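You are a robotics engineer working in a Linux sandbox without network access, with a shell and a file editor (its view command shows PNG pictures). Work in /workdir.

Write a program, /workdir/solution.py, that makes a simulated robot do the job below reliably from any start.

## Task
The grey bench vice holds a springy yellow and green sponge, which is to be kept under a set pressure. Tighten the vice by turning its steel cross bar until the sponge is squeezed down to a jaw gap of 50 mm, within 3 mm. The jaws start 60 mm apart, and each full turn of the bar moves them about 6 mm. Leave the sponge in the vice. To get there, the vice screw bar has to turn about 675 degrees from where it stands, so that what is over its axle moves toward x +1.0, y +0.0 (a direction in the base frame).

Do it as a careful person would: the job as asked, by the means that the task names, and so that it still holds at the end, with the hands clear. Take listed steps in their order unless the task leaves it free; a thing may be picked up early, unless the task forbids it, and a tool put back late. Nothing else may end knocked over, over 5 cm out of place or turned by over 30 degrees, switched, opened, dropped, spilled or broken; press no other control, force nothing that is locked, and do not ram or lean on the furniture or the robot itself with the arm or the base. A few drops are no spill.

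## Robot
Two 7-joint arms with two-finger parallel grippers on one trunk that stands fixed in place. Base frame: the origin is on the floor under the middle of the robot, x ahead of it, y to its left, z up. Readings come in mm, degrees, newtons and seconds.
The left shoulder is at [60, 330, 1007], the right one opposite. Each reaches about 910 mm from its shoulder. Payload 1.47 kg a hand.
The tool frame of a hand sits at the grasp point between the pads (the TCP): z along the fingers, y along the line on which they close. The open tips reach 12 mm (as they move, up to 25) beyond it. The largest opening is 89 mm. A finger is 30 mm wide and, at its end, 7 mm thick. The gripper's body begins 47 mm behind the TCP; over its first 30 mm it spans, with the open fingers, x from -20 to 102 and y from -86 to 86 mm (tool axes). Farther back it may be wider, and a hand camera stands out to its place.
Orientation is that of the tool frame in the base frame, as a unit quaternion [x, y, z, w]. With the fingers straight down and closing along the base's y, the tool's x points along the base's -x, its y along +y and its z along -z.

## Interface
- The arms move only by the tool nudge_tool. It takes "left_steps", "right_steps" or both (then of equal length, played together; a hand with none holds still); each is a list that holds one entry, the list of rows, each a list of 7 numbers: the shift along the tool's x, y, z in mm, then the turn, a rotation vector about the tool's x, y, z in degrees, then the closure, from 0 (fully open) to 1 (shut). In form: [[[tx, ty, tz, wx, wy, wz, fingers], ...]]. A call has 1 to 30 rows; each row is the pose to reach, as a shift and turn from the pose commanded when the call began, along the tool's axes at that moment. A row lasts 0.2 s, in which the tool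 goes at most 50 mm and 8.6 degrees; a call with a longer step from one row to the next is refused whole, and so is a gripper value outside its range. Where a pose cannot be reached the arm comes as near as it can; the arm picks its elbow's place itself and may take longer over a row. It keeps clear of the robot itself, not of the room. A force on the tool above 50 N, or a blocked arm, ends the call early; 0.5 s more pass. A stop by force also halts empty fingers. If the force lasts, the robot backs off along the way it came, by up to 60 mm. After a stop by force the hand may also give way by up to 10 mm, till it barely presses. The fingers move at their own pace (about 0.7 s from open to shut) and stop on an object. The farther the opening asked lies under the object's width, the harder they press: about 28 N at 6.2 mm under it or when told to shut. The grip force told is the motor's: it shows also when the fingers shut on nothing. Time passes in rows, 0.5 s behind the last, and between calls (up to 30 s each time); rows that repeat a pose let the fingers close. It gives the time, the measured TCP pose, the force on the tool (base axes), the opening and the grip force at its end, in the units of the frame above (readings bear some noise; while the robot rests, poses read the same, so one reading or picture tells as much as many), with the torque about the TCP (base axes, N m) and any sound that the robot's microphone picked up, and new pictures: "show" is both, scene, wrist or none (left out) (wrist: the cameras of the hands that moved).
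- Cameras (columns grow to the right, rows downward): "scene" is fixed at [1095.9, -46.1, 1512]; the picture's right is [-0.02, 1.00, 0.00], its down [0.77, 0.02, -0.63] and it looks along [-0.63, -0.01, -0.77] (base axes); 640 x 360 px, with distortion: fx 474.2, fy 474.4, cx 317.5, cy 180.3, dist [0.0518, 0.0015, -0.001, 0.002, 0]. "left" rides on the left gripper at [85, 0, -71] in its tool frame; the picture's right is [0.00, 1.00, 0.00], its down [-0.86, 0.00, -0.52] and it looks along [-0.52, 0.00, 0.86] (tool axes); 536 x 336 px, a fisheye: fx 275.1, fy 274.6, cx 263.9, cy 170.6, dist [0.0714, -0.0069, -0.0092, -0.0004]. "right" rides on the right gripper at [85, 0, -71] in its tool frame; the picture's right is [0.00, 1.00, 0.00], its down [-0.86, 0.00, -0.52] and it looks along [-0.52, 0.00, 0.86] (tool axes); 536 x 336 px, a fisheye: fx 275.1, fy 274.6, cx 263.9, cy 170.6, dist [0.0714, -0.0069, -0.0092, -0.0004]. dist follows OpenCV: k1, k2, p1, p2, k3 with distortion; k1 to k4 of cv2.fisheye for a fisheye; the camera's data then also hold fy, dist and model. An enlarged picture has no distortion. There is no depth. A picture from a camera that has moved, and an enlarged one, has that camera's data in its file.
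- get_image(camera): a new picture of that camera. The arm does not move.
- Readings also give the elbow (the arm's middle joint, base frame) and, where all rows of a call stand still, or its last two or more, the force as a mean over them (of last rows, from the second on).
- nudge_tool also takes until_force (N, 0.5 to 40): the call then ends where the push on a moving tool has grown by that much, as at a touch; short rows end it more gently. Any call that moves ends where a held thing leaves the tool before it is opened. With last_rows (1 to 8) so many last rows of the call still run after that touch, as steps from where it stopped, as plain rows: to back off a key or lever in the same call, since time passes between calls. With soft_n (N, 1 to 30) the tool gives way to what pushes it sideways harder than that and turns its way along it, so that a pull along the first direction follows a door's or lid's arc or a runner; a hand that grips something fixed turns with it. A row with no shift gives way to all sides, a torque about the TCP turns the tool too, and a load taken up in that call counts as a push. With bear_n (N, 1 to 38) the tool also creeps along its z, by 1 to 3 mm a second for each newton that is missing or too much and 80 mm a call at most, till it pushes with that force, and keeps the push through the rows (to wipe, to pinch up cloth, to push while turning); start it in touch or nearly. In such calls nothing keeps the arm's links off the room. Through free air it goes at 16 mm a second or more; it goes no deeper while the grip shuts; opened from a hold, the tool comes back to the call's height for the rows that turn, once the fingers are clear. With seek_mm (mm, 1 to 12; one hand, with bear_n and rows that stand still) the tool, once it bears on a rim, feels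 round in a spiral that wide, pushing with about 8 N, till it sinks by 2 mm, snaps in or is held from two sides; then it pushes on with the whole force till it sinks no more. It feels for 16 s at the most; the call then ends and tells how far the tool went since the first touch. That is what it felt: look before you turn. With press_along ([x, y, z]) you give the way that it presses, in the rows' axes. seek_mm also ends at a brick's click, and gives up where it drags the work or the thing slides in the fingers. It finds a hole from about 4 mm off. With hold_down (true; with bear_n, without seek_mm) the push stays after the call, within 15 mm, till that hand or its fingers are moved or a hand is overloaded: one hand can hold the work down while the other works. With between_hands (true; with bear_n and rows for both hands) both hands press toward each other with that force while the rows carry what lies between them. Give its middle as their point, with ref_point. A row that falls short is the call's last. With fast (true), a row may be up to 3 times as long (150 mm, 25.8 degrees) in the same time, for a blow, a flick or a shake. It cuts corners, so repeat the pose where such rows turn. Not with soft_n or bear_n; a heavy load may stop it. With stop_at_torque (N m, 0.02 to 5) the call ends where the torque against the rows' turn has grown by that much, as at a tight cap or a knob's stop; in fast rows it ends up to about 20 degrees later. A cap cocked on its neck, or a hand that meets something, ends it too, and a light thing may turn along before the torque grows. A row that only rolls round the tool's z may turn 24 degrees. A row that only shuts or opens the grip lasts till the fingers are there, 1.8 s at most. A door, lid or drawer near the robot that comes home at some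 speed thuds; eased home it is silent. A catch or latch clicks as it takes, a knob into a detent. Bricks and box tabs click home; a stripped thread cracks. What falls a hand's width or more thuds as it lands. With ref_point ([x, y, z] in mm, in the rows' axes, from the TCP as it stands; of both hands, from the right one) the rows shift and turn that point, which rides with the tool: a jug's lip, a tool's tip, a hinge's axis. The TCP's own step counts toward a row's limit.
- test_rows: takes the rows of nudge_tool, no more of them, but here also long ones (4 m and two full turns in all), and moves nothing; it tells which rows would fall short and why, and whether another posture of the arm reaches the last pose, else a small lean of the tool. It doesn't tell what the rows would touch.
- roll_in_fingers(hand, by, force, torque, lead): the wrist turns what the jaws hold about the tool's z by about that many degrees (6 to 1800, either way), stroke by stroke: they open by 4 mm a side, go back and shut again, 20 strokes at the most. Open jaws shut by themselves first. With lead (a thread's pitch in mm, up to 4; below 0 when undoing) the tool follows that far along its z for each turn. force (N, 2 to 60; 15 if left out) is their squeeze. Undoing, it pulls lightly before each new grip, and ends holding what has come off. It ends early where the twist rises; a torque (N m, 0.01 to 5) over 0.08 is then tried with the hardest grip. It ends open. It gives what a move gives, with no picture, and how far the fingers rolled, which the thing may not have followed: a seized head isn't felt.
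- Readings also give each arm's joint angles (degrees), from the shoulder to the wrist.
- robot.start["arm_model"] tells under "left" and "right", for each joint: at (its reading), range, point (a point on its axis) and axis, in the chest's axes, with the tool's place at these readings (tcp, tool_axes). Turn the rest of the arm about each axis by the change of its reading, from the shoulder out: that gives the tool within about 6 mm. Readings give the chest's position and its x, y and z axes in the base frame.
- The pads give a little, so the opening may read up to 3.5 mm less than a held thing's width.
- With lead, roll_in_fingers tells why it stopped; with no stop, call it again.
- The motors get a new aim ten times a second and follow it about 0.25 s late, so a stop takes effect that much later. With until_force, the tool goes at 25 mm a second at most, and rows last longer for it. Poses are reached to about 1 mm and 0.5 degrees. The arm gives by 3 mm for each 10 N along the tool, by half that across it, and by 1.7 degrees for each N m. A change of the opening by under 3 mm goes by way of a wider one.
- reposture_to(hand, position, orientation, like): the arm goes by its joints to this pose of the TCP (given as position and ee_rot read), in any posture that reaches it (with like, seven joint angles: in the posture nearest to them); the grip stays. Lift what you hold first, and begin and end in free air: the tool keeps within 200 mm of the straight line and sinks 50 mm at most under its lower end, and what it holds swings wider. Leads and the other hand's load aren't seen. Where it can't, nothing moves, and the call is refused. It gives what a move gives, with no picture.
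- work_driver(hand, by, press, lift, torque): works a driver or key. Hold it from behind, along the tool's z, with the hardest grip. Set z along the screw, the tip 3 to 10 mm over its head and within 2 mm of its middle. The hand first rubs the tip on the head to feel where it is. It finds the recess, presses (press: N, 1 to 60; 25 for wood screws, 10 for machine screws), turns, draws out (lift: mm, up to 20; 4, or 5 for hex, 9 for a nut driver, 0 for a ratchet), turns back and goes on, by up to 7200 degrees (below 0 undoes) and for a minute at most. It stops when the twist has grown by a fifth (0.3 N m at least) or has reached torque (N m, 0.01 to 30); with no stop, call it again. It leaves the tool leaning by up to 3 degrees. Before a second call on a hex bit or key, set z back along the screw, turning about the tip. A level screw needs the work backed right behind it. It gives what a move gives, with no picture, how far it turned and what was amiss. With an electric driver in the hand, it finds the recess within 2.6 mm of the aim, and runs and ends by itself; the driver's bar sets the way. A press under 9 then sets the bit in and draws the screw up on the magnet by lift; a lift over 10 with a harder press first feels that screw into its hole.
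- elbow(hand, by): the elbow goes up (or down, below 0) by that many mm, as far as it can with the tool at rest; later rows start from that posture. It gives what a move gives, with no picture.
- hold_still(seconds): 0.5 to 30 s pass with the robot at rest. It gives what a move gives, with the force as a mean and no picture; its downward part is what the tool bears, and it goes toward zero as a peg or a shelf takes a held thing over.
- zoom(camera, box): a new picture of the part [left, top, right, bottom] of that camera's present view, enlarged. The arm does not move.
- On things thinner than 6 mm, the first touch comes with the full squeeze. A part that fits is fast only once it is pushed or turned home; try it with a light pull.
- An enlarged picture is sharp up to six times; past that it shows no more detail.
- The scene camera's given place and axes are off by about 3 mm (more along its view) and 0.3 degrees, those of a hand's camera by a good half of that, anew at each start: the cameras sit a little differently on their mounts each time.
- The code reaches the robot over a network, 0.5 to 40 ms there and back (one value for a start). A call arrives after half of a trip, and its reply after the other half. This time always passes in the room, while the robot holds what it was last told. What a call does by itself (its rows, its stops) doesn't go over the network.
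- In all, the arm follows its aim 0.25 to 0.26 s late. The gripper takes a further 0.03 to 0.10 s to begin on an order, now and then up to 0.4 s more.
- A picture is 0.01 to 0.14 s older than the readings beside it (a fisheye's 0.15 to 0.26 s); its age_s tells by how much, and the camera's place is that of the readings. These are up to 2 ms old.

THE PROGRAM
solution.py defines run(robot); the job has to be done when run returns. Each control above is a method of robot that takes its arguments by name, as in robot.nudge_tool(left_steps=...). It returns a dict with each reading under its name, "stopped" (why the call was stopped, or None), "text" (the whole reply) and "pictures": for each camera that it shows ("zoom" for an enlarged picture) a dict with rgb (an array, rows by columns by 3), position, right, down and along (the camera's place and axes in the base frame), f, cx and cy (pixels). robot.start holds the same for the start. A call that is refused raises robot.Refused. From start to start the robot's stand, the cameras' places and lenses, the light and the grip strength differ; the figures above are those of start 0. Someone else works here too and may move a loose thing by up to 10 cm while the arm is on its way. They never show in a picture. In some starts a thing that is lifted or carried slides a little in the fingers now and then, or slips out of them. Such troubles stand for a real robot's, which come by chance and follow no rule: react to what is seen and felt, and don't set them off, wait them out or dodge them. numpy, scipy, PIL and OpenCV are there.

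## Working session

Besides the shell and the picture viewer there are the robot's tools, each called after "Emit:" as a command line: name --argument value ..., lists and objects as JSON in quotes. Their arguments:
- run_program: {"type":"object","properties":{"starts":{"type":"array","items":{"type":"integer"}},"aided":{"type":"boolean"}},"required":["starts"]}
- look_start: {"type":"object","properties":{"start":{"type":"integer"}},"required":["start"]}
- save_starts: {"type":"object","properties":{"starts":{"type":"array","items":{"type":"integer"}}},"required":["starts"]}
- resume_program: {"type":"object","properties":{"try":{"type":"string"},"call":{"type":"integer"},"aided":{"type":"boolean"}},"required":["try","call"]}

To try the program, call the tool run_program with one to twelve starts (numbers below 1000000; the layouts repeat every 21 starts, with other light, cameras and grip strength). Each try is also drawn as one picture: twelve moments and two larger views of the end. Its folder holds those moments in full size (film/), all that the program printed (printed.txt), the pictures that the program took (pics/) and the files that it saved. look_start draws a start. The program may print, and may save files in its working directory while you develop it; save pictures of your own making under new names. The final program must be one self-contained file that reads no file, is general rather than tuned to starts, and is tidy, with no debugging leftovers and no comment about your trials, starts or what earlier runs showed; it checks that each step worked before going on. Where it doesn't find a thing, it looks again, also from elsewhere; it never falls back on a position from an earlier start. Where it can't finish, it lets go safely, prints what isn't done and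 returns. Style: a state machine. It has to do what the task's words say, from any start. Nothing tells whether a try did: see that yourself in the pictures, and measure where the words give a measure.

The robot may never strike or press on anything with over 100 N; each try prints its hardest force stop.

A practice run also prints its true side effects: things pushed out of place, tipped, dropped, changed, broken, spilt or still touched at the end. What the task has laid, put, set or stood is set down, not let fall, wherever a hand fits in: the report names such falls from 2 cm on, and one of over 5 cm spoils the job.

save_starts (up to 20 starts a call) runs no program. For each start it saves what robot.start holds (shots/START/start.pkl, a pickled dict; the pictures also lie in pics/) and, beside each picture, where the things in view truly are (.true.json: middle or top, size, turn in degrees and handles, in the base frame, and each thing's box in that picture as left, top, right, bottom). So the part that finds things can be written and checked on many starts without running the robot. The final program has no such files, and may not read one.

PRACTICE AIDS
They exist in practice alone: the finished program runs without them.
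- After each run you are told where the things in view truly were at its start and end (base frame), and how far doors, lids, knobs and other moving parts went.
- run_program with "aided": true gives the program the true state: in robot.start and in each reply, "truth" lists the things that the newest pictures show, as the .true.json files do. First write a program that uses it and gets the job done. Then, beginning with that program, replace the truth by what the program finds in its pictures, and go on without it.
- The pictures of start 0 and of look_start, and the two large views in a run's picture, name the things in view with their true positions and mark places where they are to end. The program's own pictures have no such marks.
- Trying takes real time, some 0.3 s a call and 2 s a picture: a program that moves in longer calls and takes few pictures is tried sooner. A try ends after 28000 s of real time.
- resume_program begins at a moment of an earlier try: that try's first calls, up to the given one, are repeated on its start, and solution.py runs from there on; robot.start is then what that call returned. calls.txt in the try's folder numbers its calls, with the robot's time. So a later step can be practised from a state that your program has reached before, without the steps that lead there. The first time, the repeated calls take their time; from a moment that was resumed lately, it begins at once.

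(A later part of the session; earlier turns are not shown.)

Emit:
run_program --starts '[24,25,26,27,28,29,30,31,32,33,34,35]'

```text
start 24: the program ran to its end; ended at 100 s after 43 calls; force stops 0; side effects: none; picture: runs/010_start24/film.png
truly, at the start (base frame, mm): vice screw bar middle [780.0, 30.0, 846.0], turned to 3600.0 degrees (shut 0.0, open 4680.0); sponge middle [779.0, 140.0, 878.0]; vice jaw middle [780.0, 104.0, 870.0], slid to 60.0 (shut 0.0, open 80.0); blue shop rag middle [801.0, 456.0, 801.0]; tape measure middle [970.0, 250.0, 833.0], turned -20.0 degrees; short walnut brace middle [750.0, 630.0, 815.0], turned -74.0 degrees
truly, at the end (base frame, mm): vice screw bar middle [780.0, 41.0, 846.0], turned to 2927.0 degrees (shut 0.0, open 4680.0); sponge middle [779.0, 140.0, 878.0]; vice jaw middle [780.0, 116.0, 870.0], slid to 48.8 (shut 0.0, open 80.0)
truly, parts that move: vice screw bar turns from 0 (shut) to 4680 (open) degrees: 3600 at the start, 2927 to 3600 on the way, 2927 at the end; vice jaw slides from 0 (shut) to 80 (open) mm: 60 at the start, 48.8 to 60 on the way, 48.8 at the end; top tool cabinet drawer slides from 0 (shut) to 375 (open) mm: 0 at the start, 0 to 0 on the way, 0 at the end; second tool cabinet drawer slides from 0 (shut) to 375 (open) mm: 0 at the start, 0 to 0 on the way, 0 at the end
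Vice found, with its hub at [778.  27. 844.]: the gap is 60.0 mm by the jaw's travel and 62.5 mm between the plates' edges.
Cranked 180 degrees: the gap is 57.7 mm by the jaw's travel and 60.2 mm between the plates' edges.
Cranked 180 degrees: the gap is 54.6 mm by the jaw's travel and 57.1 mm between the plates' edges.
Cranked 180 degrees: the gap is 51.8 mm by the jaw's travel and 54.3 mm between the plates' edges.
Cranked 168 degrees: the gap is 48.9 mm by the jaw's travel and 51.4 mm between the plates' edges.
Done, with the sponge in the vice: the gap is 48.9 mm by the jaw's travel and 51.4 mm between the plates' edges.

start 25: the program ran to its end; ended at 95 s after 43 calls; force stops 0; side effects: none; picture: runs/010_start25/film.png
truly, at the start (base frame, mm): vice screw bar middle [730.0, -70.0, 846.0], turned to 3600.0 degrees (shut 0.0, open 4680.0); sponge middle [729.0, 40.0, 878.0]; vice jaw middle [730.0, 4.0, 870.0], slid to 60.0 (shut 0.0, open 80.0)
truly, at the end (base frame, mm): vice screw bar middle [730.0, -59.0, 846.0], turned to 2941.1 degrees (shut 0.0, open 4680.0); sponge middle [729.0, 40.0, 878.0]; vice jaw middle [730.0, 15.0, 870.0], slid to 49.0 (shut 0.0, open 80.0)
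truly, parts that move: vice screw bar turns from 0 (shut) to 4680 (open) degrees: 3600 at the start, 2941.1 to 3600 on the way, 2941.1 at the end; vice jaw slides from 0 (shut) to 80 (open) mm: 60 at the start, 49 to 60 on the way, 49 at the end; top tool cabinet drawer slides from 0 (shut) to 375 (open) mm: 0 at the start, 0 to 0 on the way, 0 at the end; second tool cabinet drawer slides from 0 (shut) to 375 (open) mm: 0 at the start, 0 to 0 on the way, 0 at the end
Vice found, with its hub at [727. -71. 844.]: the gap is 60.0 mm by the jaw's travel and 63.4 mm between the plates' edges.
Cranked 180 degrees: the gap is 57.6 mm by the jaw's travel and 60.9 mm between the plates' edges.
Cranked 180 degrees: the gap is 54.6 mm by the jaw's travel and 57.9 mm between the plates' edges.
Cranked 180 degrees: the gap is 51.6 mm by the jaw's travel and 54.9 mm between the plates' edges.
Cranked 153 degrees: the gap is 49.1 mm by the jaw's travel and 52.4 mm between the plates' edges.
Done, with the sponge in the vice: the gap is 49.1 mm by the jaw's travel and 52.4 mm between the plates' edges.

start 26: the program ran to its end; ended at 98 s after 43 calls; force stops 0; side effects: none; picture: runs/010_start26/film.png
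truly, at the start (base frame, mm): vice screw bar middle [730.0, -20.0, 846.0], turned to 3600.0 degrees (shut 0.0, open 4680.0); vice jaw middle [730.0, 54.0, 870.0], slid to 60.0 (shut 0.0, open 80.0); sponge middle [729.0, 90.0, 878.0]
truly, at the end (base frame, mm): vice screw bar middle [730.0, -9.0, 846.0], turned to 2932.3 degrees (shut 0.0, open 4680.0); sponge middle [729.0, 90.0, 878.0]; vice jaw middle [730.0, 66.0, 870.0], slid to 48.9 (shut 0.0, open 80.0)
truly, parts that move: vice screw bar turns from 0 (shut) to 4680 (open) degrees: 3600 at the start, 2932.3 to 3600 on the way, 2932.3 at the end; vice jaw slides from 0 (shut) to 80 (open) mm: 60 at the start, 48.9 to 60 on the way, 48.9 at the end; top tool cabinet drawer slides from 0 (shut) to 375 (open) mm: 0 at the start, 0 to 0 on the way, 0 at the end; second tool cabinet drawer slides from 0 (shut) to 375 (open) mm: 0 at the start, 0 to 0 on the way, 0 at the end
Vice found, with its hub at [730. -21. 845.]: the gap is 60.0 mm by the jaw's travel and 62.9 mm between the plates' edges.
Cranked 180 degrees: the gap is 57.6 mm by the jaw's travel and 60.5 mm between the plates' edges.
Cranked 180 degrees: the gap is 54.8 mm by the jaw's travel and 57.6 mm between the plates' edges.
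Cranked 180 degrees: the gap is 51.7 mm by the jaw's travel and 54.6 mm between the plates' edges.
Cranked 162 degrees: the gap is 49.0 mm by the jaw's travel and 51.8 mm between the plates' edges.
Done, with the sponge in the vice: the gap is 48.9 mm by the jaw's travel and 51.7 mm between the plates' edges.

start 27: the program ran to its end; ended at 99 s after 43 calls; force stops 0; side effects: none; picture: runs/010_start27/film.png
truly, at the start (base frame, mm): vice screw bar middle [780.0, 30.0, 846.0], turned to 3600.0 degrees (shut 0.0, open 4680.0); sponge middle [779.0, 140.0, 878.0]; vice jaw middle [780.0, 104.0, 870.0], slid to 60.0 (shut 0.0, open 80.0)
truly, at the end (base frame, mm): vice screw bar middle [780.0, 41.0, 846.0], turned to 2934.4 degrees (shut 0.0, open 4680.0); sponge middle [779.0, 140.0, 878.0]; vice jaw middle [780.0, 116.0, 870.0], slid to 48.9 (shut 0.0, open 80.0)
truly, parts that move: vice screw bar turns from 0 (shut) to 4680 (open) degrees: 3600 at the start, 2934.4 to 3600 on the way, 2934.4 at the end; vice jaw slides from 0 (shut) to 80 (open) mm: 60 at the start, 48.9 to 60 on the way, 48.9 at the end; top tool cabinet drawer slides from 0 (shut) to 375 (open) mm: 0 at the start, 0 to 0 on the way, 0 at the end; second tool cabinet drawer slides from 0 (shut) to 375 (open) mm: 0 at the start, 0 to 0 on the way, 0 at the end
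Vice found, with its hub at [782.  28. 847.]: the gap is 60.0 mm by the jaw's travel and 63.3 mm between the plates' edges.
Cranked 180 degrees: the gap is 57.6 mm by the jaw's travel and 60.9 mm between the plates' edges.
Cranked 180 degrees: the gap is 54.5 mm by the jaw's travel and 57.8 mm between the plates' edges.
Cranked 180 degrees: the gap is 51.7 mm by the jaw's travel and 55.0 mm between the plates' edges.
Cranked 162 degrees: the gap is 48.9 mm by the jaw's travel and 52.2 mm between the plates' edges.
Done, with the sponge in the vice: the gap is 48.9 mm by the jaw's travel and 52.2 mm between the plates' edges.

start 28: the program ran to its end; ended at 96 s after 43 calls; force stops 0; side effects: none; picture: runs/010_start28/film.png
truly, at the start (base frame, mm): vice screw bar middle [730.0, -70.0, 846.0], turned to 3600.0 degrees (shut 0.0, open 4680.0); vice jaw middle [730.0, 4.0, 870.0], slid to 60.0 (shut 0.0, open 80.0); sponge middle [729.0, 40.0, 878.0]
truly, at the end (base frame, mm): vice screw bar middle [730.0, -59.0, 846.0], turned to 2941.2 degrees (shut 0.0, open 4680.0); sponge middle [729.0, 40.0, 878.0]; vice jaw middle [730.0, 15.0, 870.0], slid to 49.0 (shut 0.0, open 80.0)
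truly, parts that move: vice screw bar turns from 0 (shut) to 4680 (open) degrees: 3600 at the start, 2941.2 to 3600 on the way, 2941.2 at the end; vice jaw slides from 0 (shut) to 80 (open) mm: 60 at the start, 49 to 60 on the way, 49 at the end; top tool cabinet drawer slides from 0 (shut) to 375 (open) mm: 0 at the start, 0 to 0 on the way, 0 at the end; second tool cabinet drawer slides from 0 (shut) to 375 (open) mm: 0 at the start, 0 to 0 on the way, 0 at the end
Vice found, with its hub at [728. -71. 845.]: the gap is 60.0 mm by the jaw's travel and 63.3 mm between the plates' edges.
Cranked 180 degrees: the gap is 57.6 mm by the jaw's travel and 60.9 mm between the plates' edges.
Cranked 180 degrees: the gap is 54.6 mm by the jaw's travel and 57.8 mm between the plates' edges.
Cranked 180 degrees: the gap is 51.6 mm by the jaw's travel and 54.8 mm between the plates' edges.
Cranked 153 degrees: the gap is 49.0 mm by the jaw's travel and 52.3 mm between the plates' edges.
Done, with the sponge in the vice: the gap is 49.0 mm by the jaw's travel and 52.2 mm between the plates' edges.

start 29: the program ran to its end; ended at 96 s after 43 calls; force stops 0; side effects: none; picture: runs/010_start29/film.png
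truly, at the start (base frame, mm): vice screw bar middle [730.0, -20.0, 846.0], turned to 3600.0 degrees (shut 0.0, open 4680.0); sponge middle [729.0, 90.0, 878.0]; vice jaw middle [730.0, 54.0, 870.0], slid to 60.0 (shut 0.0, open 80.0); blue shop rag middle [751.0, 406.0, 801.0]
truly, at the end (base frame, mm): vice screw bar middle [730.0, -9.0, 846.0], turned to 2932.1 degrees (shut 0.0, open 4680.0); sponge middle [729.0, 90.0, 878.0]; vice jaw middle [730.0, 66.0, 870.0], slid to 48.9 (shut 0.0, open 80.0)
truly, parts that move: vice screw bar turns from 0 (shut) to 4680 (open) degrees: 3600 at the start, 2932.1 to 3600 on the way, 2932.1 at the end; vice jaw slides from 0 (shut) to 80 (open) mm: 60 at the start, 48.9 to 60 on the way, 48.9 at the end; top tool cabinet drawer slides from 0 (shut) to 375 (open) mm: 0 at the start, 0 to 0 on the way, 0 at the end; second tool cabinet drawer slides from 0 (shut) to 375 (open) mm: 0 at the start, 0 to 0 on the way, 0 at the end
Vice found, with its hub at [730. -20. 845.]: the gap is 60.0 mm by the jaw's travel and 62.3 mm between the plates' edges.
Cranked 180 degrees: the gap is 57.6 mm by the jaw's travel and 59.9 mm between the plates' edges.
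Cranked 180 degrees: the gap is 54.7 mm by the jaw's travel and 57.0 mm between the plates' edges.
Cranked 180 degrees: the gap is 51.8 mm by the jaw's travel and 54.0 mm between the plates' edges.
Cranked 165 degrees: the gap is 49.1 mm by the jaw's travel and 51.3 mm between the plates' edges.
Done, with the sponge in the vice: the gap is 49.0 mm by the jaw's travel and 51.3 mm between the plates' edges.

start 30: the program ran to its end; ended at 97 s after 43 calls; force stops 0; side effects: none; picture: runs/010_start30/film.png
truly, at the start (base frame, mm): vice screw bar middle [780.0, 30.0, 846.0], turned to 3600.0 degrees (shut 0.0, open 4680.0); sponge middle [779.0, 140.0, 878.0]; vice jaw middle [780.0, 104.0, 870.0], slid to 60.0 (shut 0.0, open 80.0)
truly, at the end (base frame, mm): vice screw bar middle [780.0, 41.0, 846.0], turned to 2926.6 degrees (shut 0.0, open 4680.0); sponge middle [779.0, 140.0, 878.0]; vice jaw middle [780.0, 116.0, 870.0], slid to 48.8 (shut 0.0, open 80.0)
truly, parts that move: vice screw bar turns from 0 (shut) to 4680 (open) degrees: 3600 at the start, 2926.6 to 3600 on the way, 2926.6 at the end; vice jaw slides from 0 (shut) to 80 (open) mm: 60 at the start, 48.8 to 60 on the way, 48.8 at the end; top tool cabinet drawer slides from 0 (shut) to 375 (open) mm: 0 at the start, 0 to 0 on the way, 0 at the end; second tool cabinet drawer slides from 0 (shut) to 375 (open) mm: 0 at the start, 0 to 0 on the way, 0 at the end
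Vice found, with its hub at [778.  27. 846.]: the gap is 60.0 mm by the jaw's travel and 63.4 mm between the plates' edges.
Cranked 180 degrees: the gap is 57.7 mm by the jaw's travel and 61.0 mm between the plates' edges.
Cranked 180 degrees: the gap is 54.5 mm by the jaw's travel and 57.9 mm between the plates' edges.
Cranked 180 degrees: the gap is 51.8 mm by the jaw's travel and 55.1 mm between the plates' edges.
Cranked 165 degrees: the gap is 48.8 mm by the jaw's travel and 52.2 mm between the plates' edges.
Done, with the sponge in the vice: the gap is 48.7 mm by the jaw's travel and 52.1 mm between the plates' edges.

start 31: the program ran to its end; ended at 96 s after 43 calls; force stops 0; side effects: none; picture: runs/010_start31/film.png
truly, at the start (base frame, mm): vice screw bar middle [730.0, -70.0, 846.0], turned to 3600.0 degrees (shut 0.0, open 4680.0); sponge middle [729.0, 40.0, 878.0]; vice jaw middle [730.0, 4.0, 870.0], slid to 60.0 (shut 0.0, open 80.0); blue shop rag middle [751.0, 356.0, 801.0]
truly, at the end (base frame, mm): vice screw bar middle [730.0, -59.0, 846.0], turned to 2927.3 degrees (shut 0.0, open 4680.0); sponge middle [729.0, 40.0, 878.0]; vice jaw middle [730.0, 16.0, 870.0], slid to 48.8 (shut 0.0, open 80.0)
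truly, parts that move: vice screw bar turns from 0 (shut) to 4680 (open) degrees: 3600 at the start, 2927.3 to 3600 on the way, 2927.3 at the end; vice jaw slides from 0 (shut) to 80 (open) mm: 60 at the start, 48.8 to 60 on the way, 48.8 at the end; top tool cabinet drawer slides from 0 (shut) to 375 (open) mm: 0 at the start, 0 to 0 on the way, 0 at the end; second tool cabinet drawer slides from 0 (shut) to 375 (open) mm: 0 at the start, 0 to 0 on the way, 0 at the end
Vice found, with its hub at [730. -72. 846.]: the gap is 60.0 mm by the jaw's travel and 63.3 mm between the plates' edges.
Cranked 180 degrees: the gap is 57.7 mm by the jaw's travel and 61.0 mm between the plates' edges.
Cranked 180 degrees: the gap is 54.6 mm by the jaw's travel and 57.8 mm between the plates' edges.
Cranked 180 degrees: the gap is 51.7 mm by the jaw's travel and 55.0 mm between the plates' edges.
Cranked 162 degrees: the gap is 48.9 mm by the jaw's travel and 52.1 mm between the plates' edges.
Done, with the sponge in the vice: the gap is 48.8 mm by the jaw's travel and 52.0 mm between the plates' edges.

start 32: the program ran to its end; ended at 99 s after 43 calls; force stops 0; side effects: none; picture: runs/010_start32/film.png
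truly, at the start (base frame, mm): vice screw bar middle [730.0, -20.0, 846.0], turned to 3600.0 degrees (shut 0.0, open 4680.0); sponge middle [729.0, 90.0, 878.0]; vice jaw middle [730.0, 54.0, 870.0], slid to 60.0 (shut 0.0, open 80.0); blue shop rag middle [751.0, 406.0, 801.0]
truly, at the end (base frame, mm): vice screw bar middle [730.0, -9.0, 846.0], turned to 2932.7 degrees (shut 0.0, open 4680.0); sponge middle [729.0, 90.0, 878.0]; vice jaw middle [730.0, 66.0, 870.0], slid to 48.9 (shut 0.0, open 80.0)
truly, parts that move: vice screw bar turns from 0 (shut) to 4680 (open) degrees: 3600 at the start, 2932.7 to 3600 on the way, 2932.7 at the end; vice jaw slides from 0 (shut) to 80 (open) mm: 60 at the start, 48.9 to 60 on the way, 48.9 at the end; top tool cabinet drawer slides from 0 (shut) to 375 (open) mm: 0 at the start, 0 to 0 on the way, 0 at the end; second tool cabinet drawer slides from 0 (shut) to 375 (open) mm: 0 at the start, 0 to 0 on the way, 0 at the end
Vice found, with its hub at [727. -22. 842.]: the gap is 60.0 mm by the jaw's travel and 62.6 mm between the plates' edges.
Cranked 180 degrees: the gap is 57.6 mm by the jaw's travel and 60.1 mm between the plates' edges.
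Cranked 180 degrees: the gap is 54.7 mm by the jaw's travel and 57.3 mm between the plates' edges.
Cranked 180 degrees: the gap is 51.7 mm by the jaw's travel and 54.3 mm between the plates' edges.
Cranked 162 degrees: the gap is 49.0 mm by the jaw's travel and 51.5 mm between the plates' edges.
Done, with the sponge in the vice: the gap is 48.9 mm by the jaw's travel and 51.5 mm between the plates' edges.

start 33: the program ran to its end; ended at 95 s after 43 calls; force stops 0; side effects: none; picture: runs/010_start33/film.png
truly, at the start (base frame, mm): vice screw bar middle [730.0, -70.0, 846.0], turned to 3600.0 degrees (shut 0.0, open 4680.0); vice jaw middle [730.0, 4.0, 870.0], slid to 60.0 (shut 0.0, open 80.0); sponge middle [729.0, 40.0, 878.0]
truly, at the end (base frame, mm): vice screw bar middle [730.0, -59.0, 846.0], turned to 2929.2 degrees (shut 0.0, open 4680.0); sponge middle [729.0, 40.0, 878.0]; vice jaw middle [730.0, 16.0, 870.0], slid to 48.8 (shut 0.0, open 80.0)
truly, parts that move: vice screw bar turns from 0 (shut) to 4680 (open) degrees: 3600 at the start, 2929.2 to 3600 on the way, 2929.2 at the end; vice jaw slides from 0 (shut) to 80 (open) mm: 60 at the start, 48.8 to 60 on the way, 48.8 at the end; top tool cabinet drawer slides from 0 (shut) to 375 (open) mm: 0 at the start, 0 to 0 on the way, 0 at the end; second tool cabinet drawer slides from 0 (shut) to 375 (open) mm: 0 at the start, 0 to 0 on the way, 0 at the end
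Vice found, with its hub at [727. -75. 846.]: the gap is 60.0 mm by the jaw's travel and 63.4 mm between the plates' edges.
Cranked 180 degrees: the gap is 57.7 mm by the jaw's travel and 61.1 mm between the plates' edges.
Cranked 180 degrees: the gap is 54.5 mm by the jaw's travel and 57.9 mm between the plates' edges.
Cranked 180 degrees: the gap is 51.7 mm by the jaw's travel and 55.1 mm between the plates' edges.
Cranked 162 degrees: the gap is 48.9 mm by the jaw's travel and 52.3 mm between the plates' edges.
Done, with the sponge in the vice: the gap is 48.8 mm by the jaw's travel and 52.2 mm between the plates' edges.

start 34: the program ran to its end; ended at 95 s after 43 calls; force stops 0; side effects: none; picture: runs/010_start34/film.png
truly, at the start (base frame, mm): vice screw bar middle [730.0, -20.0, 846.0], turned to 3600.0 degrees (shut 0.0, open 4680.0); sponge middle [729.0, 90.0, 878.0]; vice jaw middle [730.0, 54.0, 870.0], slid to 60.0 (shut 0.0, open 80.0)
truly, at the end (base frame, mm): vice screw bar middle [730.0, -9.0, 846.0], turned to 2939.7 degrees (shut 0.0, open 4680.0); sponge middle [729.0, 90.0, 878.0]; vice jaw middle [730.0, 65.0, 870.0], slid to 49.0 (shut 0.0, open 80.0)
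truly, parts that move: vice screw bar turns from 0 (shut) to 4680 (open) degrees: 3600 at the start, 2939.7 to 3600 on the way, 2939.7 at the end; vice jaw slides from 0 (shut) to 80 (open) mm: 60 at the start, 49 to 60 on the way, 49 at the end; top tool cabinet drawer slides from 0 (shut) to 375 (open) mm: 0 at the start, 0 to 0 on the way, 0 at the end; second tool cabinet drawer slides from 0 (shut) to 375 (open) mm: 0 at the start, 0 to 0 on the way, 0 at the end
Vice found, with its hub at [731. -20. 845.]: the gap is 60.0 mm by the jaw's travel and 63.1 mm between the plates' edges.
Cranked 180 degrees: the gap is 57.6 mm by the jaw's travel and 60.7 mm between the plates' edges.
Cranked 180 degrees: the gap is 54.6 mm by the jaw's travel and 57.7 mm between the plates' edges.
Cranked 180 degrees: the gap is 51.6 mm by the jaw's travel and 54.7 mm between the plates' edges.
Cranked 156 degrees: the gap is 49.1 mm by the jaw's travel and 52.2 mm between the plates' edges.
Done, with the sponge in the vice: the gap is 49.0 mm by the jaw's travel and 52.1 mm between the plates' edges.

start 35: the program ran to its end; ended at 100 s after 47 calls; force stops 0; side effects: none; picture: runs/010_start35/film.png
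truly, at the start (base frame, mm): vice screw bar middle [730.0, -70.0, 846.0], turned to 3600.0 degrees (shut 0.0, open 4680.0); sponge middle [729.0, 40.0, 878.0]; vice jaw middle [730.0, 4.0, 870.0], slid to 60.0 (shut 0.0, open 80.0); blue shop rag middle [751.0, 356.0, 801.0]
truly, at the end (base frame, mm): vice screw bar middle [730.0, -59.0, 846.0], turned to 2943.4 degrees (shut 0.0, open 4680.0); sponge middle [729.0, 40.0, 878.0]; vice jaw middle [730.0, 15.0, 870.0], slid to 49.1 (shut 0.0, open 80.0)
truly, parts that move: vice screw bar turns from 0 (shut) to 4680 (open) degrees: 3600 at the start, 2943.4 to 3600 on the way, 2943.4 at the end; vice jaw slides from 0 (shut) to 80 (open) mm: 60 at the start, 49.1 to 60 on the way, 49.1 at the end; top tool cabinet drawer slides from 0 (shut) to 375 (open) mm: 0 at the start, 0 to 0 on the way, 0 at the end; second tool cabinet drawer slides from 0 (shut) to 375 (open) mm: 0 at the start, 0 to 0 on the way, 0 at the end
Vice found, with its hub at [728. -72. 845.]: the gap is 60.0 mm by the jaw's travel and 62.9 mm between the plates' edges.
Cranked 180 degrees: the gap is 57.6 mm by the jaw's travel and 60.5 mm between the plates' edges.
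Cranked 180 degrees: the gap is 54.7 mm by the jaw's travel and 57.6 mm between the plates' edges.
Cranked 180 degrees: the gap is 51.6 mm by the jaw's travel and 54.5 mm between the plates' edges.
Cranked 156 degrees: the gap is 49.2 mm by the jaw's travel and 52.1 mm between the plates' edges.
Done, with the sponge in the vice: the gap is 49.2 mm by the jaw's travel and 52.1 mm between the plates' edges.
```

```bash
cd /workdir && cmp solution.py dev/main.py && wc -l solution.py && ls runs | tail -20 && ls runs/010_start35 && cat runs/010_start35/printed.txt && cat runs/010_start35/calls.txt | head -60
```

```text
686 solution.py
008_start9
009_start0
009_start1
009_start2
009_start3
009_start4
009_start5
009_start6
010_start24
010_start25
010_start26
010_start27
010_start28
010_start29
010_start30
010_start31
010_start32
010_start33
010_start34
010_start35
calls.txt
film
film.png
pics
printed.txt
solution.py
Vice found, with its hub at [728. -72. 845.]: the gap is 60.0 mm by the jaw's travel and 62.9 mm between the plates' edges.
Cranked 180 degrees: the gap is 57.6 mm by the jaw's travel and 60.5 mm between the plates' edges.
Cranked 180 degrees: the gap is 54.7 mm by the jaw's travel and 57.6 mm between the plates' edges.
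Cranked 180 degrees: the gap is 51.6 mm by the jaw's travel and 54.5 mm between the plates' edges.
Cranked 156 degrees: the gap is 49.2 mm by the jaw's travel and 52.1 mm between the plates' edges.
Done, with the sponge in the vice: the gap is 49.2 mm by the jaw's travel and 52.1 mm between the plates' edges.
1 1.8 s nudge_tool
2 4.0 s nudge_tool
3 7.2 s reposture_to
4 7.9 s nudge_tool
5 9.4 s nudge_tool
6 10.5 s hold_still
7 10.5 s get_image
8 10.6 s get_image
9 12.3 s nudge_tool
10 13.4 s hold_still
11 13.4 s get_image
12 16.1 s nudge_tool
13 17.1 s hold_still
14 17.2 s zoom
15 19.3 s nudge_tool
16 20.3 s hold_still
17 20.3 s zoom
18 35.0 s nudge_tool
19 36.1 s hold_still
20 36.1 s zoom
21 40.6 s nudge_tool
22 41.6 s hold_still
23 41.6 s zoom
24 46.5 s nudge_tool
25 49.4 s nudge_tool
26 50.3 s nudge_tool
27 52.6 s nudge_tool
28 55.3 s nudge_tool
29 61.9 s nudge_tool
30 62.9 s hold_still
31 63.0 s zoom
32 69.7 s nudge_tool
33 70.7 s hold_still
34 70.8 s zoom
35 77.5 s nudge_tool
36 78.6 s hold_still
37 78.6 s zoom
38 84.8 s nudge_tool
39 85.8 s hold_still
40 85.8 s zoom
41 87.3 s nudge_tool
42 89.9 s nudge_tool
43 92.4 s hold_still
44 93.4 s hold_still
45 93.5 s zoom
46 97.0 s nudge_tool
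47 99.9 s nudge_tool
```

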